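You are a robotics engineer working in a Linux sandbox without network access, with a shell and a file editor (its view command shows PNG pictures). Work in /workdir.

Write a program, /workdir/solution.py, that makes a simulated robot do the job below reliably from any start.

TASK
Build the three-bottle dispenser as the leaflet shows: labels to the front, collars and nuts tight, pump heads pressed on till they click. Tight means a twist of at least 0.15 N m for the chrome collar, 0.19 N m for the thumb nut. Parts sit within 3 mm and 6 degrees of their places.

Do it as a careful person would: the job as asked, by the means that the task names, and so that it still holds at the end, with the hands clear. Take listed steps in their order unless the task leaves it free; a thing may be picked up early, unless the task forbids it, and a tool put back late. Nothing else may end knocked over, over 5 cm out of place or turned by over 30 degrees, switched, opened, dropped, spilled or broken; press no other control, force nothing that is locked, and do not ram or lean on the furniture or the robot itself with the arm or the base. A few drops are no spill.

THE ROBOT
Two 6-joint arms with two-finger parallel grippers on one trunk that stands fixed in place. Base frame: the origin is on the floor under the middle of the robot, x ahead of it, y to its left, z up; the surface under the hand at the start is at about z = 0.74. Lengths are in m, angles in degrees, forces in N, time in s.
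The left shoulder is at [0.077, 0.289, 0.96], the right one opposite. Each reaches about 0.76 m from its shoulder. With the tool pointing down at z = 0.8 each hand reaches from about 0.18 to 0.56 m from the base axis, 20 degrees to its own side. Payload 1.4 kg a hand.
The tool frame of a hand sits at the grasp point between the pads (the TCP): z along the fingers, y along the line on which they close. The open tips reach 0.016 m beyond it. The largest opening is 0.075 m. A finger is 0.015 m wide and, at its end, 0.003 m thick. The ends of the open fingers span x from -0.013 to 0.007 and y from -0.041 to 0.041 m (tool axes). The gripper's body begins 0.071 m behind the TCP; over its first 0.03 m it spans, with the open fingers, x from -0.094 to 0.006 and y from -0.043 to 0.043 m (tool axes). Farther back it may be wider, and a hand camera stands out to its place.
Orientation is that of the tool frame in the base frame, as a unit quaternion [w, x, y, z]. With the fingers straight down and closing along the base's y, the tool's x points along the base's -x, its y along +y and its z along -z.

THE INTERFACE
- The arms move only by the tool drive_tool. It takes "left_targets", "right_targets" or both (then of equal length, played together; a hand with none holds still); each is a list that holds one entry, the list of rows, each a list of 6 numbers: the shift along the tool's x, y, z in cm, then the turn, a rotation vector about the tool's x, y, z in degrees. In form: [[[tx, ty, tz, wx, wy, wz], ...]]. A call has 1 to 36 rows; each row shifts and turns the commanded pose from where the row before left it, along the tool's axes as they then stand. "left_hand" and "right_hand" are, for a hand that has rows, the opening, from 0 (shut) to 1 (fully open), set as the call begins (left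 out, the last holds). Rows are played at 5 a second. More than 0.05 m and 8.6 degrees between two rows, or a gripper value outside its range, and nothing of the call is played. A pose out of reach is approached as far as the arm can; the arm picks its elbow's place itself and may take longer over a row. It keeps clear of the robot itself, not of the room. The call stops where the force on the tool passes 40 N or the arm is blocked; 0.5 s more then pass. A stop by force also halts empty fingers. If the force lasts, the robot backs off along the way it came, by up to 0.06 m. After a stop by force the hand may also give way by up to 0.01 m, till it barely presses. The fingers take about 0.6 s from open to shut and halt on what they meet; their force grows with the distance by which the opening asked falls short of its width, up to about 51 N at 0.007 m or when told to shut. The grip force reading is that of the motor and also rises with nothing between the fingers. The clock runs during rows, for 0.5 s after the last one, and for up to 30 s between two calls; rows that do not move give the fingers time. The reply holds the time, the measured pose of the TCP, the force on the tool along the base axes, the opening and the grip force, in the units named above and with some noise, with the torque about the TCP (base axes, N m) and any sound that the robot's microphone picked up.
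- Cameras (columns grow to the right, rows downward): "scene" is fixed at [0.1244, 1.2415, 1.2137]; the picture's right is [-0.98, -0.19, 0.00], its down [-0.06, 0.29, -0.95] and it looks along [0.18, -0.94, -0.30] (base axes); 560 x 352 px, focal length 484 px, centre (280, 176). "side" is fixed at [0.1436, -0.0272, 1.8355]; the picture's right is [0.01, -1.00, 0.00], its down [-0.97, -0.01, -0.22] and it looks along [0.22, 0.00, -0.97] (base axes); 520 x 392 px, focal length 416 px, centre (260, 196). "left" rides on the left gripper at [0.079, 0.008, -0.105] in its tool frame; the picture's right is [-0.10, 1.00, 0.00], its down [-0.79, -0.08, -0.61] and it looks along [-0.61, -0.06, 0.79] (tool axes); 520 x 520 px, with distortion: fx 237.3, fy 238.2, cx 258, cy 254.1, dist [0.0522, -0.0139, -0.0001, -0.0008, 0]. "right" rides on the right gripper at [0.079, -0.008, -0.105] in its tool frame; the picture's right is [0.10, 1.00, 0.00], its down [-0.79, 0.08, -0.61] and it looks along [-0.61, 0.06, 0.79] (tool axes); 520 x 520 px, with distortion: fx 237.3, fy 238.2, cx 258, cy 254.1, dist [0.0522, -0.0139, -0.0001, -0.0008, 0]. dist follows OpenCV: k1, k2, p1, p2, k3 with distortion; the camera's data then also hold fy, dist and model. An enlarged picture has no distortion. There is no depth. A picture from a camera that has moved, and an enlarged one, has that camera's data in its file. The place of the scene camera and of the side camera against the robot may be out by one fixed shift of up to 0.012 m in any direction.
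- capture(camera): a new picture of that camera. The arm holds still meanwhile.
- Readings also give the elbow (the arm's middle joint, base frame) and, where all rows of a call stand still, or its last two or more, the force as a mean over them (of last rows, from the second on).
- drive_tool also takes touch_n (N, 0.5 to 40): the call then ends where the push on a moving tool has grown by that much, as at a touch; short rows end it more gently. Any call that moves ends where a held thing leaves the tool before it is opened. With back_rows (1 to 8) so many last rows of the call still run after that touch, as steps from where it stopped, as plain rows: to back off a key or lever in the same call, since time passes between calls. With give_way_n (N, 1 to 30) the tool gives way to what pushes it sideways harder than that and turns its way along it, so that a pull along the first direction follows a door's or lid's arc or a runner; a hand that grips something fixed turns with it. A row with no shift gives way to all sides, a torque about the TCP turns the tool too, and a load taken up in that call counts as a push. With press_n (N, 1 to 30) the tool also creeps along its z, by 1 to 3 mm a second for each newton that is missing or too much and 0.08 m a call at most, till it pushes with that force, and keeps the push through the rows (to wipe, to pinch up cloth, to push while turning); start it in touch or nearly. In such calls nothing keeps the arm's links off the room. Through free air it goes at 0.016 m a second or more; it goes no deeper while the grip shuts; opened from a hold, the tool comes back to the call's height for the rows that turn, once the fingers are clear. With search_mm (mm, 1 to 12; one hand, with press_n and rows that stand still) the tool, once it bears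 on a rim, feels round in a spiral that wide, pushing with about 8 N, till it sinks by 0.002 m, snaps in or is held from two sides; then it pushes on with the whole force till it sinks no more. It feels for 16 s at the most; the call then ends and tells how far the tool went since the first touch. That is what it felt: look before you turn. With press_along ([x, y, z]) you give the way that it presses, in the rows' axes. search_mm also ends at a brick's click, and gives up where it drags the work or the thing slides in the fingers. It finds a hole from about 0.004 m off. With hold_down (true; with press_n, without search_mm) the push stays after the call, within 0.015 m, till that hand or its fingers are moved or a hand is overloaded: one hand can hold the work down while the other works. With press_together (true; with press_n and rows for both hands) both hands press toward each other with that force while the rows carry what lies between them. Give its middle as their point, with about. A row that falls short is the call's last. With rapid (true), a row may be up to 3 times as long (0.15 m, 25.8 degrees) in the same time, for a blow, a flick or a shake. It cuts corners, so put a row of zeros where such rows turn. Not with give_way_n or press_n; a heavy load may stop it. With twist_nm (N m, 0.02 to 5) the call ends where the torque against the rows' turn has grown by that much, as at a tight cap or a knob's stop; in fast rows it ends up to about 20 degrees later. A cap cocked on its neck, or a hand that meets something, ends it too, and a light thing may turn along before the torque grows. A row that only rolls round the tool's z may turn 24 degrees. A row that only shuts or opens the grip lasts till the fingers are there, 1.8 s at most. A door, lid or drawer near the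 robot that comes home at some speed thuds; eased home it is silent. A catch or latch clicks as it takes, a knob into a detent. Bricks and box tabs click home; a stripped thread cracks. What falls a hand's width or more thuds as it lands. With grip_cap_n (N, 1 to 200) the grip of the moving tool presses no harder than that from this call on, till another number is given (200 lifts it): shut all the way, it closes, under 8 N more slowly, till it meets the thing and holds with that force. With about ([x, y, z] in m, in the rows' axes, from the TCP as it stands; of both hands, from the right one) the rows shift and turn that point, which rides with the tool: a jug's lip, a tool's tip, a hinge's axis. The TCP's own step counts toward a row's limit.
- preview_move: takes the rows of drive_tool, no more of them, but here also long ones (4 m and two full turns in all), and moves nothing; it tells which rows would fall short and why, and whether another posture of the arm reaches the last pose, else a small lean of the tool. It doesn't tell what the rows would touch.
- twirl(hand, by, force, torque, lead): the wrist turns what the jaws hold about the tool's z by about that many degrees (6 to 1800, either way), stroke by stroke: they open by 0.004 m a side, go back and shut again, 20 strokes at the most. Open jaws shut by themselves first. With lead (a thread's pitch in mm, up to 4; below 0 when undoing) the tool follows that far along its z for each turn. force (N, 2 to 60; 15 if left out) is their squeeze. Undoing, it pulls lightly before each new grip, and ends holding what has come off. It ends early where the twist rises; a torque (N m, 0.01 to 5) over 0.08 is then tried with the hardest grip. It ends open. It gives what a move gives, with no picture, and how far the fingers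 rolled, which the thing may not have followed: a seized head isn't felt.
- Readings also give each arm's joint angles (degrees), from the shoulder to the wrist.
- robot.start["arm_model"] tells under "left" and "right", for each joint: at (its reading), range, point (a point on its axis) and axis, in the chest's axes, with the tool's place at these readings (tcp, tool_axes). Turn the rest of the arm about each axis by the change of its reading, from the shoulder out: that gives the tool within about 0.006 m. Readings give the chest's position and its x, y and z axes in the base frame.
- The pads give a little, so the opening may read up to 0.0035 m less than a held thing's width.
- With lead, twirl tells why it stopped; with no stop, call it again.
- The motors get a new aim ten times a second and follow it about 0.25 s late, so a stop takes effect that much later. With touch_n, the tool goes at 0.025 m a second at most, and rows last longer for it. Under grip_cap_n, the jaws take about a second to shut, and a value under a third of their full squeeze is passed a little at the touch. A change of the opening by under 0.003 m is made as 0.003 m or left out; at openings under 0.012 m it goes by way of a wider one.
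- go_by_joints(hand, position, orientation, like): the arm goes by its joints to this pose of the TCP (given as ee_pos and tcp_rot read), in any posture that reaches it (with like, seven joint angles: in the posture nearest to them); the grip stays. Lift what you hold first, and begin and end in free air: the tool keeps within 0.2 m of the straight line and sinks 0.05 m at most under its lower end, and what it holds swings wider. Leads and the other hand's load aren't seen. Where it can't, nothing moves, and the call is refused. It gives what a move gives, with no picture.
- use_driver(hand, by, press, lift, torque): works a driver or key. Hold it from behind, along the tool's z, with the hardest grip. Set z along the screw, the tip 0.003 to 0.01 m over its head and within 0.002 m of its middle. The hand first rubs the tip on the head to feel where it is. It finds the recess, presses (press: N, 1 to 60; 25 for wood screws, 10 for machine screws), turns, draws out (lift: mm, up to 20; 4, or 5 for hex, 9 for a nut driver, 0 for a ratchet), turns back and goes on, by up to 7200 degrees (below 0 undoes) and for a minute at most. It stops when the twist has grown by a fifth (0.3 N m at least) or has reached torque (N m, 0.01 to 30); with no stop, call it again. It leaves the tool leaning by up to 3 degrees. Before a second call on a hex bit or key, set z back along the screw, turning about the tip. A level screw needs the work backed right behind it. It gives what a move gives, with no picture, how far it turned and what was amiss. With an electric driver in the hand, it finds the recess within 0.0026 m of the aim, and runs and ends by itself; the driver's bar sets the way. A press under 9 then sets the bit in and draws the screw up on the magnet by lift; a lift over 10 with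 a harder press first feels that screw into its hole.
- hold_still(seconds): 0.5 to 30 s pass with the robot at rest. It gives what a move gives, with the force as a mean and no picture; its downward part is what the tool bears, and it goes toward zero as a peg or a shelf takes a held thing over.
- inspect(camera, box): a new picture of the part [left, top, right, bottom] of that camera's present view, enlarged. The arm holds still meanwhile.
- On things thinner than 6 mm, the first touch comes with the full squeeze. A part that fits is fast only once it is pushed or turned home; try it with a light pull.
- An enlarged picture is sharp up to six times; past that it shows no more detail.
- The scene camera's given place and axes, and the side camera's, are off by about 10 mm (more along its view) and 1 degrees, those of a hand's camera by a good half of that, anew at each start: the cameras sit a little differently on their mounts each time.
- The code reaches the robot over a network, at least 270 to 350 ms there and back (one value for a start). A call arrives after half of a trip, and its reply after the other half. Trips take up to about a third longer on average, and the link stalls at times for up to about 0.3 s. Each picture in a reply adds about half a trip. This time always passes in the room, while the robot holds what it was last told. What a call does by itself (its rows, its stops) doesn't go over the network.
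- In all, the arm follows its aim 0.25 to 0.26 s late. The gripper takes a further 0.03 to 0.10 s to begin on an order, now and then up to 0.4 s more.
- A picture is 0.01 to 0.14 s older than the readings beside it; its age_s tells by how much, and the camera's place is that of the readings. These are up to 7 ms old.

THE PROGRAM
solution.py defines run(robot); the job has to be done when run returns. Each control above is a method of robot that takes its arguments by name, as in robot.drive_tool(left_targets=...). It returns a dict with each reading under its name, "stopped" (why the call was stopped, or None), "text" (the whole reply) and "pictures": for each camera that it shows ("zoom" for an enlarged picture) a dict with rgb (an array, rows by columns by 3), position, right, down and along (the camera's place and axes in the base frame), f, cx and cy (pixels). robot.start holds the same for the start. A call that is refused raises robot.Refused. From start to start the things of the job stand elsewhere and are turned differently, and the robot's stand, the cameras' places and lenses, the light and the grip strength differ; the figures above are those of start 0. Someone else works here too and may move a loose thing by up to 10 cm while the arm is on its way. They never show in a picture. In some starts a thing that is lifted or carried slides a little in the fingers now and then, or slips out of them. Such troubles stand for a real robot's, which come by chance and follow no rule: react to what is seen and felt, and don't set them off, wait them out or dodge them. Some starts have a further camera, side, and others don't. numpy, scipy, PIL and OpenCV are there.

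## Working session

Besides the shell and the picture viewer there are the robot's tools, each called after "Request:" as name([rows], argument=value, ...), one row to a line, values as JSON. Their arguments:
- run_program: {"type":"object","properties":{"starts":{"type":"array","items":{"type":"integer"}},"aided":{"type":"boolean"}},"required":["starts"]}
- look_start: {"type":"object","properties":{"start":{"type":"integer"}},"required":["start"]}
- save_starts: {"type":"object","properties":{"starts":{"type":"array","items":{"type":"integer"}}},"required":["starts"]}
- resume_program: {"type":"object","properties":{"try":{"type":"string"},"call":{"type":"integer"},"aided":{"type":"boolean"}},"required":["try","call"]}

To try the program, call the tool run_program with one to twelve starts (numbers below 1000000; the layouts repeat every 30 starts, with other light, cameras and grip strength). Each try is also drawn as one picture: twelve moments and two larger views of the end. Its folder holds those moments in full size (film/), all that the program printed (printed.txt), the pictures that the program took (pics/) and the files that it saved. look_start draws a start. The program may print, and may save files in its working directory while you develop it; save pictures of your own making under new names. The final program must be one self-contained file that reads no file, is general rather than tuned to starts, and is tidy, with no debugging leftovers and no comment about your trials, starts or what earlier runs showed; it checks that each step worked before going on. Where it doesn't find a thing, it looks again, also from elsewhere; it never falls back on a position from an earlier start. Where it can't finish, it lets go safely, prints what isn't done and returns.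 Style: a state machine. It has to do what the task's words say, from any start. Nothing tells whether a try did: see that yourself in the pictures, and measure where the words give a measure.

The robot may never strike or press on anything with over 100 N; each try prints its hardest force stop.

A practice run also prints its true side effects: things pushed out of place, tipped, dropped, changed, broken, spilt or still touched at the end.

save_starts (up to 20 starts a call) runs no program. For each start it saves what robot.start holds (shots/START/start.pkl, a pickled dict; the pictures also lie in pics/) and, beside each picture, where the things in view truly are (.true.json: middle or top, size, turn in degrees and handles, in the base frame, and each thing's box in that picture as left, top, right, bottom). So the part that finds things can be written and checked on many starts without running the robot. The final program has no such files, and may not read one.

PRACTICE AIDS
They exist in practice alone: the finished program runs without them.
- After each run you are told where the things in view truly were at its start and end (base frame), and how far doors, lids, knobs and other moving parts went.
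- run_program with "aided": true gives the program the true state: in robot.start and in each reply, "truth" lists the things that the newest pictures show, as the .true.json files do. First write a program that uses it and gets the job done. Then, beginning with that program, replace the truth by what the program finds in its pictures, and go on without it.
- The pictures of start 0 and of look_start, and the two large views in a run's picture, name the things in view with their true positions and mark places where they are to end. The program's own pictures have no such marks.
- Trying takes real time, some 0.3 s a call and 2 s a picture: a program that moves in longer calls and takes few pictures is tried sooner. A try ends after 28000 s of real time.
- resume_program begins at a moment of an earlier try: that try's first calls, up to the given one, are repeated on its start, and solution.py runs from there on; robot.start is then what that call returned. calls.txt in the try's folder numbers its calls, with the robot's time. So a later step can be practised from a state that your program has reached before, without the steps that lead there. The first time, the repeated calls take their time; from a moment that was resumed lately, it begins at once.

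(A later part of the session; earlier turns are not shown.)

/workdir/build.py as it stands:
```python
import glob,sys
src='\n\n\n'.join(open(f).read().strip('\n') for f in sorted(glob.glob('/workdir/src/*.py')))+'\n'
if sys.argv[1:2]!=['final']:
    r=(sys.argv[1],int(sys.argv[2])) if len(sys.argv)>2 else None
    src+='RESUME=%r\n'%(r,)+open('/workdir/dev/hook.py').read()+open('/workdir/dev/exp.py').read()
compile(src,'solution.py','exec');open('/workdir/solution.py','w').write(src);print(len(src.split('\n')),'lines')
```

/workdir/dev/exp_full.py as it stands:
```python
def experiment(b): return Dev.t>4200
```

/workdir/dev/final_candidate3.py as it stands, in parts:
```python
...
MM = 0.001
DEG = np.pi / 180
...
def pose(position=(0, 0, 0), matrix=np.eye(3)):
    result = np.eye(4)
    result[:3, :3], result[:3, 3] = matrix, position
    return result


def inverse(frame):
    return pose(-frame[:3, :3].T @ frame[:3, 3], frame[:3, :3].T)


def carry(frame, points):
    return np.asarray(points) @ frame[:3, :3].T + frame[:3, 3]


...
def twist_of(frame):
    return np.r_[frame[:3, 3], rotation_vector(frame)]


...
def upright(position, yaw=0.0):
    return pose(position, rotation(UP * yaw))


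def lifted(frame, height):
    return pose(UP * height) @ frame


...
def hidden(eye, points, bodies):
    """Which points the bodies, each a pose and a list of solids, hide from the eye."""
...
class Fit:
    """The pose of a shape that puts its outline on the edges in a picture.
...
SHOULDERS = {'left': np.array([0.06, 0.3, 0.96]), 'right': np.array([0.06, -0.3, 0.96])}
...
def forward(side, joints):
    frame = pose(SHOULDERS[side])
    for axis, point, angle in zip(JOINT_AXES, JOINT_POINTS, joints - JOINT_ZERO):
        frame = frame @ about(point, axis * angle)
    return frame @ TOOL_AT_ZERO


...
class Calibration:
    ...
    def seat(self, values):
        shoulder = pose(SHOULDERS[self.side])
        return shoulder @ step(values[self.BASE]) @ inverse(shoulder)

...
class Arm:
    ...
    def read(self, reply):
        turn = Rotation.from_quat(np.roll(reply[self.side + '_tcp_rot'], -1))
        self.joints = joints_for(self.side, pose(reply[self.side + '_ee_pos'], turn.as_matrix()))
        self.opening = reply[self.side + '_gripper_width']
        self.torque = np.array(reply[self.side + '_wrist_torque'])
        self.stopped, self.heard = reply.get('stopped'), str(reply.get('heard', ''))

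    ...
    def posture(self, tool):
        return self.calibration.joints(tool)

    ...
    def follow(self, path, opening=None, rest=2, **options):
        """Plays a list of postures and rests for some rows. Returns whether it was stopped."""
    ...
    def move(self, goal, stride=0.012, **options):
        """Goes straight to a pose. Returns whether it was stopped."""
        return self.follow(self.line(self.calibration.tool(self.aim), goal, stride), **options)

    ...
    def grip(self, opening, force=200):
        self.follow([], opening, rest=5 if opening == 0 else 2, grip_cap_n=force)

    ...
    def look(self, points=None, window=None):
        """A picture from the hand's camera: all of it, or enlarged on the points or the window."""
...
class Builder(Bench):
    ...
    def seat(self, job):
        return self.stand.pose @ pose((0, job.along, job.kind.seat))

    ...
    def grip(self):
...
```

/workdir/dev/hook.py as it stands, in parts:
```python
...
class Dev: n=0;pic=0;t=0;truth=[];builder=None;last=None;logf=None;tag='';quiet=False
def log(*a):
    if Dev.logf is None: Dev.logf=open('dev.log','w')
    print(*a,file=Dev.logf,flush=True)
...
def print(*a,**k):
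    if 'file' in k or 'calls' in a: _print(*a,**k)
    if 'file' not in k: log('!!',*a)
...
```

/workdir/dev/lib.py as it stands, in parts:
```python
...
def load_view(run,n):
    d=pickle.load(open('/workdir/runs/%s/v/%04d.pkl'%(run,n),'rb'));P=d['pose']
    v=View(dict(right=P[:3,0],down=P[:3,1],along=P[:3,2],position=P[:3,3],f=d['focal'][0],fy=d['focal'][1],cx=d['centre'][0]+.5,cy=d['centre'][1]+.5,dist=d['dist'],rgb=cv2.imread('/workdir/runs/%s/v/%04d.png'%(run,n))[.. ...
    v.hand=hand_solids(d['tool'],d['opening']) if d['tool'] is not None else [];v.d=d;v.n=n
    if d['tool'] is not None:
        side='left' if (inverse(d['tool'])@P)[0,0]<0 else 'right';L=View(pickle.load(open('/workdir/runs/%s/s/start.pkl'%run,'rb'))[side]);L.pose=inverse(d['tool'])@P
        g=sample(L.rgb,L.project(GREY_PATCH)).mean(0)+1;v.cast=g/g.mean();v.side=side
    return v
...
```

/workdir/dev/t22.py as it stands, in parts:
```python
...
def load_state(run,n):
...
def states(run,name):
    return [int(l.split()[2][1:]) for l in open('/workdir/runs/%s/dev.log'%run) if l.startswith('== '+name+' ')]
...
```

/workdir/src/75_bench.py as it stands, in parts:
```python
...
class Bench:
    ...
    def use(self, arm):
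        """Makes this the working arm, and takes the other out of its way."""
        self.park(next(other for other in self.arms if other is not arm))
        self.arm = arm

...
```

```bash
cd /workdir; cat > /tmp/t.py <<'EOF'
exec(open('/workdir/dev/t22.py').read().split("if __name__")[0])
import os
for run in sorted(os.listdir('/workdir/runs')):
    if run[:3] not in('030','032','033'):continue
    b=load_state(run,states(run,'choose')[3]);out=[];seen=set()
    for f in sorted(glob.glob('/workdir/runs/%s/v/*.pkl'%run)):
        d=pickle.load(open(f,'rb'))
        if d['tool'] is None or not d['fits'] or d['state'] in('search','survey','find_stand'):continue
        a=b.arms[int((inverse(d['tool'])@d['pose'])[0,0]>=0)];q=a.posture(d['tool'])/DEG;x=d['fits'][0]
        key=(a.side,x['shape'],d['state'],int(q[2]//5))
        if q[2]<50 and key not in seen and d['state'] in('screw','calibrate','approach','align','preview') and (d['state']!='align' or x['shape']=='STAND'):
            seen.add(key);out.append('%s %s %s j3=%d q%.1f %s'%(a.side[0],d['state'][:3],x['shape'][:3],q[2],x['quality'],((x['pose']-x['guess'])[:3,3]/MM).round().astype(int).tolist()))
    print(run[-7:],'; '.join(out[:7]))
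EOF
python3 /tmp/t.py
```

```text
start18 r scr col j3=40 q0.9 [1, -3, 0]; r scr col j3=46 q0.9 [1, -3, 0]; r scr col j3=38 q0.9 [0, -3, 0]
start19 r cal STA j3=46 q0.8 [-1, 1, 1]; r ali STA j3=38 q0.8 [1, 1, 1]; r ali STA j3=46 q0.8 [1, 0, 1]; r scr col j3=46 q1.0 [0, -2, -2]; l app pla j3=43 q0.9 [0, 1, -1]; r scr nut j3=47 q1.0 [1, -3, 0]
start35 l cal STA j3=46 q0.9 [1, 0, -1]; r cal STA j3=47 q0.8 [1, 0, 1]; r scr col j3=43 q0.9 [3, -1, -2]; r scr col j3=45 q0.9 [2, -1, 0]; r scr col j3=39 q0.9 [2, -2, 0]
start41 l cal STA j3=43 q0.9 [-2, -4, 4]; r cal STA j3=44 q0.7 [0, 4, 3]; r ali STA j3=49 q0.7 [1, 2, 1]; r scr col j3=42 q0.9 [1, -2, -1]; r scr col j3=37 q0.9 [0, -3, 0]; l pre STA j3=47 q0.9 [1, 0, 1]; l app pla j3=39 q0.9 [0, -1, 0]
start60 r cal STA j3=47 q0.8 [1, 0, 0]; r scr col j3=46 q0.9 [1, -1, 0]; r scr col j3=43 q0.9 [2, -2, -1]
start62 l cal STA j3=45 q0.8 [1, -6, 1]; r cal STA j3=49 q0.8 [24, -7, 0]; r cal STA j3=42 q0.8 [-2, 1, -2]; r ali STA j3=42 q0.9 [1, 0, 0]; r ali STA j3=46 q0.8 [0, 1, 0]; r scr col j3=43 q1.0 [0, -1, -1]; r scr col j3=46 q0.8 [1, 0, -1]
start63 l cal STA j3=49 q0.9 [1, -2, 1]; r cal STA j3=48 q0.8 [-1, 0, 0]; r scr col j3=41 q0.9 [0, -3, -1]
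start66 l cal STA j3=39 q0.8 [0, 0, 0]
start67 l cal STA j3=43 q0.8 [-1, -1, 2]; r cal STA j3=32 q0.9 [1, 2, 4]; r scr col j3=38 q0.9 [0, -3, 0]; r scr col j3=40 q0.9 [0, -3, -1]; r scr col j3=45 q0.9 [0, -3, -1]; l pre STA j3=38 q0.9 [1, -2, 1]; l pre STA j3=41 q0.9 [0, -1, 1]
start69 r cal STA j3=32 q0.8 [1, -1, 1]; r ali STA j3=43 q0.7 [0, 1, 0]; r ali STA j3=48 q0.7 [0, 1, 0]; r scr col j3=49 q0.9 [2, 0, 0]; r scr nut j3=48 q0.9 [-1, -1, 0]
start70 l cal STA j3=48 q0.8 [1, 0, 1]; r scr col j3=43 q0.9 [1, -3, 0]; r scr col j3=45 q0.9 [1, -2, -1]; l pre STA j3=36 q0.9 [1, 0, 1]
start74 r cal STA j3=47 q0.8 [0, 3, 1]; r ali STA j3=48 q0.8 [0, 0, 1]; r scr col j3=41 q1.0 [1, -2, 1]; r scr col j3=48 q0.9 [2, -4, -2]; r ali STA j3=44 q0.6 [2, 1, 0]
start61 l cal STA j3=38 q0.7 [-1, 2, -1]; r cal STA j3=38 q0.8 [0, 2, 1]; r ali STA j3=43 q0.8 [2, 0, 1]; r ali STA j3=47 q0.8 [1, 0, 0]; l scr col j3=45 q0.9 [1, -2, 1]; r scr col j3=46 q0.9 [0, -3, 0]; r scr col j3=44 q0.8 [1, -4, 1]
start62 l cal STA j3=44 q0.8 [2, -6, 1]; r cal STA j3=49 q0.8 [24, -6, 0]; r cal STA j3=42 q0.8 [-2, 2, -1]; r ali STA j3=41 q0.9 [0, 0, 0]; r ali STA j3=47 q0.9 [0, 0, 0]; l scr col j3=43 q0.9 [0, -2, -1]; l scr col j3=45 q0.9 [0, -2, -1]
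start64 r cal STA j3=44 q0.8 [1, 1, 1]; r ali STA j3=42 q0.8 [1, 1, 1]; r ali STA j3=48 q0.7 [0, 2, 1]; r scr col j3=46 q0.9 [2, -3, 1]
start65 l cal STA j3=48 q0.9 [1, 0, 0]; r cal STA j3=43 q0.9 [0, 1, 0]; r ali STA j3=45 q0.8 [1, 1, 1]; r scr col j3=39 q0.9 [2, -3, -2]; r scr col j3=42 q0.9 [1, -3, -1]; r scr col j3=45 q0.9 [1, -2, -1]
start68 l cal STA j3=43 q0.8 [0, -3, 2]; r cal STA j3=47 q0.8 [2, 4, 4]; r ali STA j3=44 q0.8 [1, 1, 1]; r ali STA j3=49 q0.8 [0, 2, 1]; r scr col j3=35 q1.0 [0, -1, -2]; r scr col j3=13 q0.9 [0, -2, -1]; r scr col j3=41 q0.9 [1, -2, -2]
start71 l cal STA j3=42 q0.8 [-2, -4, 4]; r cal STA j3=45 q0.8 [10, -6, -3]; r cal STA j3=39 q0.8 [1, 1, 2]; r ali STA j3=49 q0.8 [1, 1, 0]; r scr col j3=44 q0.9 [0, 1, 0]; r scr col j3=45 q0.9 [1, 0, 0]; r scr col j3=38 q0.9 [0, -2, 1]
start72 r cal STA j3=47 q0.8 [-1, 2, 1]; r scr col j3=42 q0.4 [1, -1, 0]; r scr col j3=35 q0.3 [0, 0, 1]
start75 l cal STA j3=48 q0.8 [-12, -3, -4]; l cal STA j3=38 q0.7 [-2, -1, 1]; r cal STA j3=43 q0.8 [-3, 15, 8]; r scr col j3=34 q1.0 [0, -3, -3]; r scr col j3=37 q0.9 [0, -2, 0]; r scr col j3=40 q0.9 [0, -1, 0]; r scr col j3=45 q0.9 [0, -3, -1]
```

```bash
cd /workdir; grep " #" runs/035_start72/dev.log | cut -c1-150 | head -12; cat > dev/exp.py <<'EOF'
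def experiment(b):
    a=b.arm;r=b.robot
    a.grip(.07);a.move(lifted(a.tool,.04))
    def go(q):
        q=np.array(q)*DEG;a.follow(list(np.linspace(a.aim,q,8)),rest=3);a.look();log(a.joints/DEG,Dev.last[a.side+'_joint angles'])
    go([44.7,53,36,69,-30,-68]);go([44.7,53,36,69,0,0]);log(Dev.last['text'])
    log(r.r.preview_move(right_targets=[[[0,0,0,0,0,0]]])['text'])
    go([60.2,46.9,47.3,69.6,2,-63.9]);go([60.2,53,36,69.6,2,-63.9]);go([44.7,33,76,49,0,0])
    T=forward('right',np.array([44.7,53,36,69,0,0])*DEG)
    a.read(r.go_by_joints(hand='right',position=T[:3,3].tolist(),orientation=np.roll(Rotation.from_matrix(T[:3,:3]).as_quat(),1).tolist()));a.aim=a.joints;a.look();log(a.joints/DEG)
    go([44.7,33,76,49,0,0]);go([44.7,53,36,69,0,0]);go([44.7,33,76,49,0,0])
    b.use(b.arms[0]);a=b.arm
    go([-25,23,76,59,0,0]);go([-25,53,36,79,0,0]);go([-25,58,26,84,0,0])
    return True
EOF
python3 build.py 033_start72 244
```

```text
 #245 563s r n2 [0. 0. 0.] grip=200 open=0.933 F [-2.2 -1.7 -0.3] T [-0.01, 0.01, -0.01] w69.9 f0   
 #246 565s r n6 [-19.5  -5.7 -31.4]  F [-1.9 -2.2 -0.3] T [0.0, -0.03, 0.01] w69.9 f0   
 #247 568s r n11 [-26.2  -4.5 -41.2]  F [ 0.6  0.4 -0.6] T [0.01, 0.0, 0.04] w69.9 f0   
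 #249 571s r n11 [ 50.7 -25.5 -30.5]  F [2.5 1.8 0.2] T [0.02, 0.02, 0.0] w69.9 f0   
 #251 575s r n11 [ 53.  -26.7 -31.8]  F [ 0.3  0.2 -0.4] T [0.0, 0.01, 0.01] w69.9 f0   
 #253 578s r n11 [ 53.  -26.7 -31.8]  F [ 1.1  0.1 -0.2] T [0.0, 0.03, 0.01] w69.9 f0   
 #255 582s r n11 [ -0.5 -16.9   0. ]  F [ 2.1  0.9 -0.1] T [0.02, 0.02, 0.03] w69.9 f0   
 #257 585s r n11 [ 43.3   0.  -12.3]  F [0.5 0.1 0. ] T [0.01, -0.02, 0.0] w69.9 f0   
 #259 589s r n11 [-44.1 -59.5   9.7]  F [0.6 0.5 0.3] T [-0.02, 0.03, -0.06] w69.9 f0   
 #261 592s r n11 [-2.2 83.4 -3.9]  F [ 0.3  0.4 -0.6] T [-0.01, 0.01, -0.04] w69.9 f0   
 #263 596s r n11 [ 0.4 39.7  0.7]  F [2.7 1.  0.2] T [-0.03, 0.04, 0.0] w69.9 f0   
 #265 599s r n11 [-81.5  39.8  44.2]  F [1.8 1.2 0.4] T [-0.01, 0.01, -0.01] w69.9 f0   
2387 lines
```

Request:
resume_program(try="033_start72", call=244, aided=true)

```text
start 72: the program ran to its end; ended at 619 s after 28 calls; force stops 0; side effects: none; picture: runs/036_start72/film.png
truly, at the start (base frame, m): square shampoo bottle middle [0.309, 0.365, 0.789], turned -53.0 degrees; white pump middle [0.55, -0.202, 0.795], turned -90.0 degrees; square body wash bottle middle [0.317, 0.451, 0.789], turned -126.0 degrees; white pump middle [0.55, -0.25, 0.795], turned -90.0 degrees; square hand soap bottle middle [0.366, 0.257, 0.789], turned 46.0 degrees; white pump middle [0.55, -0.298, 0.795], turned -90.0 degrees; locking plate middle [0.532, 0.348, 0.754], turned -91.0 degrees; chrome collar middle [0.414, -0.133, 0.747], turned -110.0 degrees; pump head middle [0.338, -0.178, 0.75], turned -51.0 degrees; chrome collar middle [0.478, -0.239, 0.747], turned -123.0 degrees; pump head middle [0.372, -0.255, 0.75], turned -95.0 degrees; chrome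 collar middle [0.394, -0.368, 0.747], turned -71.0 degrees; pump head middle [0.401, -0.309, 0.75], turned -89.0 degrees; thumb nut middle [0.332, -0.092, 0.747], turned 116.0 degrees; thumb nut middle [0.296, -0.311, 0.747], turned -72.0 degrees; dispenser stand middle [0.42, 0.05, 0.795], turned -90.0 degrees
truly, at the end (base frame, m): square shampoo bottle middle [0.42, 0.112, 0.795], turned -91.0 degrees; white pump middle [0.421, 0.052, 0.825], turned -106.0 degrees; square body wash bottle middle [0.42, 0.051, 0.795], turned -90.0 degrees; white pump middle [0.422, -0.013, 0.825], turned -136.0 degrees; square hand soap bottle middle [0.421, -0.013, 0.795], turned -90.0 degrees; white pump middle [0.421, 0.112, 0.825], turned -90.0 degrees; locking plate middle [0.532, 0.348, 0.754], turned -91.0 degrees; chrome collar middle [0.42, 0.112, 0.848], turned 156.0 degrees; pump head middle [0.338, -0.178, 0.75], turned -51.0 degrees; chrome collar middle [0.478, -0.239, 0.747], turned -123.0 degrees; pump head middle [0.372, -0.255, 0.75], turned -95.0 degrees; chrome collar middle [0.394, -0.368, 0.747], turned -71.0 degrees; pump head middle [0.401, -0.309, 0.75], turned -89.0 degrees; thumb nut middle [0.332, -0.092, 0.747], turned 116.0 degrees; thumb nut middle [0.296, -0.311, 0.747], turned -72.0 degrees; dispenser stand middle [0.42, 0.05, 0.795], turned -90.0 degrees
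calls 271 time 617.9 real 31
```

```bash
cd /workdir; cut -c1-250 runs/036_start72/dev.log | grep -v "^left\|^chest"; sed -i "s/run='035_start72'/run='036_start72'/; s/for n in range(248,279,2):/for n in [int(f[-8:-4]) for f in sorted(glob.glob('\/workdir\/runs\/036_start72\/v\/*.pkl'))]:/; s/v=load_view(run,n);q=/v=load_view(run,n);a=b.arms[int(n<264)];q=/" /tmp/t.py; python3 /tmp/t.py
```

```text
== screw @244 561s real0 collar 62
 #245 563s r n2 [0. 0. 0.] grip=200 open=0.933 F [-2.2 -1.7 -0.3] T [-0.01, 0.01, -0.01] w69.9 f0   
 #246 565s r n6 [-19.5  -5.7 -31.4]  F [1.8 1.2 0. ] T [0.01, -0.05, 0.01] w69.9 f0   
 #247 568s r n11 [-26.2  -4.5 -41.2]  F [3.1 2.6 0.7] T [0.0, 0.01, 0.04] w69.9 f0   
[ 44.7  51.6  40.7  65.7 -30.1 -67.6] [44.8, 51.6, 0.0, 40.6, 65.7, 59.8, -67.5]
 #249 573s r n18 [ 46.4 -13.8 -13. ]  F [-0.2 -0.1 -0. ] T [0.04, 0.0, 0.0] w69.9 f0   
[44.8 51.4 40.  65.5 -0.   0.2] [44.8, 51.4, 0.0, 40.0, 65.5, 90.1, 0.2]
time: 572.7
right_ee_pos: [0.4335, 0.0713, 0.9402]
right_tcp_rot: [0.185, -0.372, 0.906, 0.076]
right_force: [0.4, -0.3, 0.8]
right_mean force: [-0.21, -0.15, -0.02]
right_wrist_torque: [0.04, 0.0, 0.0]
right_gripper_width: 0.0699
right_finger_force: 0.0
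right_joint angles: [44.8, 51.4, 0.0, 40.0, 65.5, 90.1, 0.2]
right_elbow: [0.2209, -0.14, 1.1251]
right joints allow a turn about the tool's z of: [120.0, -120.0]
every row is in reach
 #251 578s r n18 [-37.9  75.1  -8.3]  F [ 0.3  1.  -0.3] T [0.04, 0.02, -0.01] w69.9 f0   
[ 60.2  47.2  48.7  67.6   2.  -63. ] [60.2, 47.1, 0.0, 48.9, 67.4, 92.0, -63.0]
 #253 581s r n11 [-15.3 -30.9   4.9]  F [-1.4 -3.2 -0.9] T [0.02, 0.03, 0.01] w69.9 f0   
[ 60.3  52.4  38.1  67.4   2.2 -63.4] [60.3, 52.3, 0.0, 38.4, 67.2, 92.2, -63.4]
 #255 586s r n18 [125.7 -18.3   1.8]  F [ 0.6  0.7 -0.5] T [0.0, -0.01, 0.05] w69.9 f0   
[44.8 33.1 77.7 47.4  0.7  0.2] [44.9, 33.1, 0.0, 77.7, 47.4, 90.8, 0.2]
 #257 588s r n1 [0 0 0]  F [-2.9 -2.1 -0.7] T [0.01, 0.0, 0.03] w69.9 f0   
[44.7 53.  35.5 68.9  0.4 -0.2]
 #259 592s r n11 [70.7  1.4  0.4]  F [ 1.4  1.5 -0.1] T [-0.03, 0.0, -0.02] w69.9 f0   
[44.8 33.6 75.6 51.2  0.   0.4] [44.8, 33.6, 0.0, 75.6, 51.2, 90.1, 0.4]
 #261 596s r n11 [-64.7   0.   -0.6]  F [-2.3 -2.2 -0.6] T [0.0, -0.07, -0.01] w69.9 f0   
[44.6 54.2 33.7 71.4 -0.2 -0.3] [44.6, 54.2, 0.0, 33.7, 71.4, 89.9, -0.3]
 #263 599s r n11 [64.7 -0.   0.6]  F [2.  1.6 0.5] T [-0.05, 0.04, -0.01] w69.9 f0   
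[44.7 33.9 75.1 51.6 -0.3  0.4] [44.7, 33.8, 0.0, 75.2, 51.6, 89.8, 0.4]
 #265 607s r n30 [ 138.3 -469.6 -123.5] open=1 F [ 1.3 -1.1  0.6] T [-0.01, 0.01, 0.03] w74.9 f0   
 #266 611s l n16 [-128.4 -335.    16.3]  F [-1.9  0.7 -0.8] T [0.0, 0.01, -0.01] w74.9 f0   
[-25.1  22.2  76.9  59.    0.2   0.5] [25.1, 22.2, 0.0, 76.8, 59.0, 89.8, -0.5]
 #268 614s l n11 [-41.7  -0.   62. ]  F [-3.1  1.5 -1.2] T [-0.03, 0.01, -0.04] w74.9 f0   
[-25.1  51.5  38.   77.4   0.1   0.4] [25.1, 51.6, 0.0, 37.9, 77.4, 89.9, -0.5]
 #270 618s l n11 [-6.8  0.  -0.6]  F [-2.8  1.2 -0.6] T [-0.01, -0.02, 0.02] w74.9 f0   
[-25.1  56.3  28.5  82.1   0.1   0.4] [25.1, 56.3, 0.0, 28.5, 82.1, 89.9, -0.4]
!! calls 271 time 617.9 real 31
start18 r scr col j3=40 q0.9 [1, -3, 0]; r scr col j3=46 q0.9 [1, -3, 0]; r scr col j3=38 q0.9 [0, -3, 0]
start19 r cal STA j3=46 q0.8 [-1, 1, 1]; r ali STA j3=38 q0.8 [1, 1, 1]; r ali STA j3=46 q0.8 [1, 0, 1]; r scr col j3=46 q1.0 [0, -2, -2]; l app pla j3=43 q0.9 [0, 1, -1]; r scr nut j3=47 q1.0 [1, -3, 0]
start35 l cal STA j3=46 q0.9 [1, 0, -1]; r cal STA j3=47 q0.8 [1, 0, 1]; r scr col j3=43 q0.9 [3, -1, -2]; r scr col j3=45 q0.9 [2, -1, 0]; r scr col j3=39 q0.9 [2, -2, 0]
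start41 l cal STA j3=43 q0.9 [-2, -4, 4]; r cal STA j3=44 q0.7 [0, 4, 3]; r ali STA j3=49 q0.7 [1, 2, 1]; r scr col j3=42 q0.9 [1, -2, -1]; r scr col j3=37 q0.9 [0, -3, 0]; l pre STA j3=47 q0.9 [1, 0, 1]; l app pla j3=39 q0.9 [0, -1, 0]
start60 r cal STA j3=47 q0.8 [1, 0, 0]; r scr col j3=46 q0.9 [1, -1, 0]; r scr col j3=43 q0.9 [2, -2, -1]
start62 l cal STA j3=45 q0.8 [1, -6, 1]; r cal STA j3=49 q0.8 [24, -7, 0]; r cal STA j3=42 q0.8 [-2, 1, -2]; r ali STA j3=42 q0.9 [1, 0, 0]; r ali STA j3=46 q0.8 [0, 1, 0]; r scr col j3=43 q1.0 [0, -1, -1]; r scr col j3=46 q0.8 [1, 0, -1]
start63 l cal STA j3=49 q0.9 [1, -2, 1]; r cal STA j3=48 q0.8 [-1, 0, 0]; r scr col j3=41 q0.9 [0, -3, -1]
start66 l cal STA j3=39 q0.8 [0, 0, 0]
start67 l cal STA j3=43 q0.8 [-1, -1, 2]; r cal STA j3=32 q0.9 [1, 2, 4]; r scr col j3=38 q0.9 [0, -3, 0]; r scr col j3=40 q0.9 [0, -3, -1]; r scr col j3=45 q0.9 [0, -3, -1]; l pre STA j3=38 q0.9 [1, -2, 1]; l pre STA j3=41 q0.9 [0, -1, 1]
start69 r cal STA j3=32 q0.8 [1, -1, 1]; r ali STA j3=43 q0.7 [0, 1, 0]; r ali STA j3=48 q0.7 [0, 1, 0]; r scr col j3=49 q0.9 [2, 0, 0]; r scr nut j3=48 q0.9 [-1, -1, 0]
start70 l cal STA j3=48 q0.8 [1, 0, 1]; r scr col j3=43 q0.9 [1, -3, 0]; r scr col j3=45 q0.9 [1, -2, -1]; l pre STA j3=36 q0.9 [1, 0, 1]
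start74 r cal STA j3=47 q0.8 [0, 3, 1]; r ali STA j3=48 q0.8 [0, 0, 1]; r scr col j3=41 q1.0 [1, -2, 1]; r scr col j3=48 q0.9 [2, -4, -2]; r ali STA j3=44 q0.6 [2, 1, 0]
start61 l cal STA j3=38 q0.7 [-1, 2, -1]; r cal STA j3=38 q0.8 [0, 2, 1]; r ali STA j3=43 q0.8 [2, 0, 1]; r ali STA j3=47 q0.8 [1, 0, 0]; l scr col j3=45 q0.9 [1, -2, 1]; r scr col j3=46 q0.9 [0, -3, 0]; r scr col j3=44 q0.8 [1, -4, 1]
start62 l cal STA j3=44 q0.8 [2, -6, 1]; r cal STA j3=49 q0.8 [24, -6, 0]; r cal STA j3=42 q0.8 [-2, 2, -1]; r ali STA j3=41 q0.9 [0, 0, 0]; r ali STA j3=47 q0.9 [0, 0, 0]; l scr col j3=43 q0.9 [0, -2, -1]; l scr col j3=45 q0.9 [0, -2, -1]
start64 r cal STA j3=44 q0.8 [1, 1, 1]; r ali STA j3=42 q0.8 [1, 1, 1]; r ali STA j3=48 q0.7 [0, 2, 1]; r scr col j3=46 q0.9 [2, -3, 1]
start65 l cal STA j3=48 q0.9 [1, 0, 0]; r cal STA j3=43 q0.9 [0, 1, 0]; r ali STA j3=45 q0.8 [1, 1, 1]; r scr col j3=39 q0.9 [2, -3, -2]; r scr col j3=42 q0.9 [1, -3, -1]; r scr col j3=45 q0.9 [1, -2, -1]
start68 l cal STA j3=43 q0.8 [0, -3, 2]; r cal STA j3=47 q0.8 [2, 4, 4]; r ali STA j3=44 q0.8 [1, 1, 1]; r ali STA j3=49 q0.8 [0, 2, 1]; r scr col j3=35 q1.0 [0, -1, -2]; r scr col j3=13 q0.9 [0, -2, -1]; r scr col j3=41 q0.9 [1, -2, -2]
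start71 l cal STA j3=42 q0.8 [-2, -4, 4]; r cal STA j3=45 q0.8 [10, -6, -3]; r cal STA j3=39 q0.8 [1, 1, 2]; r ali STA j3=49 q0.8 [1, 1, 0]; r scr col j3=44 q0.9 [0, 1, 0]; r scr col j3=45 q0.9 [1, 0, 0]; r scr col j3=38 q0.9 [0, -2, 1]
start72 r cal STA j3=47 q0.8 [-1, 2, 1]; r scr col j3=42 q0.4 [1, -1, 0]; r scr col j3=35 q0.3 [0, 0, 1]
start75 l cal STA j3=48 q0.8 [-12, -3, -4]; l cal STA j3=38 q0.7 [-2, -1, 1]; r cal STA j3=43 q0.8 [-3, 15, 8]; r scr col j3=34 q1.0 [0, -3, -3]; r scr col j3=37 q0.9 [0, -2, 0]; r scr col j3=40 q0.9 [0, -1, 0]; r scr col j3=45 q0.9 [0, -3, -1]
```

```bash
cd /workdir; cat > dev/t62.py <<'EOF'
exec(open('/workdir/dev/t22.py').read().split("if __name__")[0])
run=sys.argv[1];b=load_state(run,244);U=np.repeat([MM,DEG],3)
class Comp:
    def __init__(s,ts):s.ts=ts;s.solids=[]
    def outline(s,eye):
        out=[]
        for t in s.ts:
            o=t.shape.outline(carry(inverse(t.pose),eye));o=np.c_[carry(t.pose,o[:,:3]),o[:,3:]@t.pose[:3,:3].T]
            o=o[~hidden(eye,o[:,:3],[(x.pose,x.shape.solids) for x in s.ts if x is not t])]
            out.append(o if t is b.stand else o[::2])
        return np.vstack(out)
S=Comp([b.stand,*b.built,b.plan.thing]);P=b.plan.goal[:3,3]
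for n in [int(f[-8:-4]) for f in sorted(glob.glob('/workdir/runs/%s/v/*.pkl'%run))]:
    v=load_view(run,n);a=b.arms[v.side=='right'];q=a.posture(v.d['tool'])
    fs=[Fit(v,S,pose((x*MM,y*MM,0)),np.array([4*MM]*3+[1.5*DEG]*3),[],P) for x in (0,10,20) for y in (-6,2)]
    f=max(fs,key=lambda f:f.quality*f.count)
    for _ in range(2): f=Fit(v,S,f.pose,np.array([2*MM]*3+[1.5*DEG]*3),[],P)
    tw=twist_of(pose(-P)@f.pose@pose(P));print(n,v.side,(q/DEG).round(),'q%.2f'%f.quality,f.count,(tw/U).round(1))
EOF
python3 dev/t62.py 036_start72
```

```text
248 right [ 45.  52.  41.  66. -30. -68.] q0.57 169 [14.9  0.  -0.7  0.  -1.3 -0.7]
250 right [45. 51. 40. 66. -0.  0.] q0.60 399 [14.7 -3.6  1.8 -0.1 -0.4 -0.7]
252 right [ 60.  47.  49.  68.   2. -63.] q0.73 428 [ 0.9  0.1  0.4 -0.4  0.2  0.1]
254 right [ 60.  52.  38.  67.   2. -63.] q0.70 296 [ 8.9  0.2  0.7 -0.7  0.1 -0.2]
256 right [45. 33. 78. 47.  1.  0.] q0.67 491 [ 0.7 -1.   0.5  0.1  0.1 -0. ]
258 right [45. 53. 36. 69.  0. -0.] q0.61 411 [15.3 -2.3  2.5  0.  -0.5 -0.6]
260 right [45. 34. 76. 51.  0.  0.] q0.68 497 [ 1.1 -1.3  1.   0.1  0.4  0.1]
262 right [45. 54. 34. 71. -0. -0.] q0.61 426 [17.  -2.1  2.4  0.1 -0.6 -0.7]
264 right [45. 34. 75. 52. -0.  0.] q0.69 507 [ 1.1 -1.   0.9  0.1  0.2  0.1]
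267 left [-25.  22.  77.  59.   0.   0.] q0.66 463 [-0.8 -0.2  0.4  0.3 -0.   0.1]
269 left [-25.  51.  38.  77.   0.   0.] q0.61 273 [ 0.7  1.2 -1.6 -0.5  0.8  0.1]
271 left [-25.  56.  29.  82.   0.   0.] q0.67 247 [-0.6  2.2 -0.2 -0.4  0.8  0.3]
```

```bash
cd /workdir; cat > /tmp/t3.py <<'EOF'
exec(open('/workdir/dev/t22.py').read().split("if __name__")[0])
import os
for run in sorted(os.listdir('/workdir/runs')):
    if run[:3] not in('028','029','030','031','032','033'):continue
    try:b=load_state(run,states(run,'choose')[0])
    except Exception as e: continue
    for f in sorted(glob.glob('/workdir/runs/%s/v/*.pkl'%run))[:20]:
        t=[x for x in pickle.load(open(f,'rb'))['truth'] if 'stand' in x['name']]
        if t:break
    W=upright((*t[0]['centre'][:2],.74),0)@inverse(b.stand.pose);s=run[-7:]
    for a in b.arms:
        c=a.calibration;s+=' | %s j4 %.1f j5 %.1f'%(((carry(W@c.seat(c.values),SHOULDERS[a.side])-SHOULDERS[a.side])/MM).round(),c.values[3]/DEG,c.values[4]/DEG)
    print(s)
EOF
python3 /tmp/t3.py
```

```text
start15 | [-2. -1.  1.] j4 -0.7 j5 -2.1 | [ 2. -1.  2.] j4 -0.1 j5 2.2
start17 | [-3. -0. -0.] j4 -1.1 j5 0.1 | [10.  1.  1.] j4 1.6 j5 -1.1
_start2 | [-13.   0.   3.] j4 -3.5 j5 -0.4 | [0. 2. 2.] j4 -0.1 j5 1.5
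_start3 | [11.  1. -0.] j4 2.1 j5 -0.3 | [4. 0. 1.] j4 1.0 j5 -1.0
_start0 | [-11.   0.  -1.] j4 -2.2 j5 0.4 | [-8.  1.  1.] j4 -2.0 j5 -0.5
start13 | [ 4.  0. -0.] j4 0.9 j5 1.1 | [ 8. -2.  1.] j4 1.6 j5 -0.6
_start4 | [ 5.  4. -2.] j4 1.7 j5 0.5 | [-0. -1.  2.] j4 -0.4 j5 1.4
_start7 | [12.  2. -2.] j4 3.4 j5 -0.8 | [ 1. -1.  1.] j4 0.5 j5 -0.1
start18 | [-1.  4. -0.] j4 -0.0 j5 1.3 | [ 5.  0. -1.] j4 1.2 j5 0.3
start19 | [-9.  1.  1.] j4 -2.3 j5 -0.8 | [ 1. -1.  2.] j4 -0.1 j5 1.0
start35 | [ 7.  0. -1.] j4 1.7 j5 -0.3 | [-12.   1.   2.] j4 -3.3 j5 -0.4
start41 | [-11.  -2.   1.] j4 -2.9 j5 -1.5 | [5. 1. 2.] j4 0.7 j5 1.4
start31 | [-3. -2.  2.] j4 -0.3 j5 -1.3 | [ 4. -1.  1.] j4 1.5 j5 1.2
start38 | [-4.  0.  1.] j4 -1.1 j5 1.4 | [-5. -0.  2.] j4 -1.5 j5 1.5
start42 | [-9.  2. -0.] j4 -1.6 j5 0.8 | [18.  3. -4.] j4 4.7 j5 2.3
start46 | [ 5.  5. -1.] j4 1.2 j5 2.2 | [ 9. -3. -1.] j4 2.2 j5 -0.6
start60 | [-11.   0.  -2.] j4 -2.3 j5 0.7 | [-8.  0.  0.] j4 -1.8 j5 -0.6
start62 | [-12.  -1.   2.] j4 -3.5 j5 -0.4 | [1. 2. 0.] j4 -0.0 j5 1.4
start63 | [ 9.  1. -1.] j4 2.2 j5 -0.3 | [ 5. -1. -1.] j4 1.0 j5 -1.1
start66 | [-9. -1.  1.] j4 -2.5 j5 -2.0 | [ 5.  1. -0.] j4 1.3 j5 -1.1
start67 | [12.  2. -1.] j4 3.0 j5 -0.8 | [ 2. -2.  1.] j4 0.6 j5 -0.1
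start69 | [-8.  2.  1.] j4 -1.6 j5 0.6 | [ 7. -3. -1.] j4 1.3 j5 -0.3
start70 | [-2.  2.  1.] j4 -0.9 j5 0.7 | [ 7. -2.  1.] j4 1.1 j5 -0.2
start74 | [-2. -1. -1.] j4 -0.4 j5 -1.4 | [7. 5. 0.] j4 1.2 j5 2.6
start61 | [1. 1. 1.] j4 -0.4 j5 -1.3 | [ 5. -1. -0.] j4 1.5 j5 1.3
start62 | [-12.   1.   2.] j4 -3.3 j5 -0.6 | [0. 2. 2.] j4 -0.2 j5 1.5
start64 | [ 5.  4. -4.] j4 1.8 j5 0.5 | [ 1. -1. -1.] j4 -0.4 j5 1.1
start65 | [ 8.  0. -0.] j4 1.6 j5 -0.2 | [-11.  -1.   2.] j4 -3.3 j5 -0.3
start68 | [-3.  1.  1.] j4 -1.2 j5 1.3 | [-5. -1.  2.] j4 -1.5 j5 1.4
start71 | [-10.  -0.   2.] j4 -3.0 j5 -1.5 | [4. 2. 3.] j4 0.9 j5 1.3
start72 | [-9.  3. -1.] j4 -1.4 j5 0.8 | [18.  5. -3.] j4 4.5 j5 2.4
start75 | [-1.  1.  1.] j4 -0.5 j5 -2.0 | [2. 0. 2.] j4 -0.0 j5 2.3
```

```bash
cd /workdir && cp dev/exp_full.py dev/exp.py && ls && wc -l src/*
```

```text
build.py
dev
mont.py
pics
runs
shots
solution.py
src
start0
   153 src/10_geometry.py
   180 src/20_shapes.py
   196 src/30_vision.py
   134 src/40_kinematics.py
   135 src/50_arm.py
   298 src/60_world.py
   149 src/65_find.py
   267 src/70_plan.py
   234 src/75_bench.py
   491 src/80_job.py
  2237 total
```

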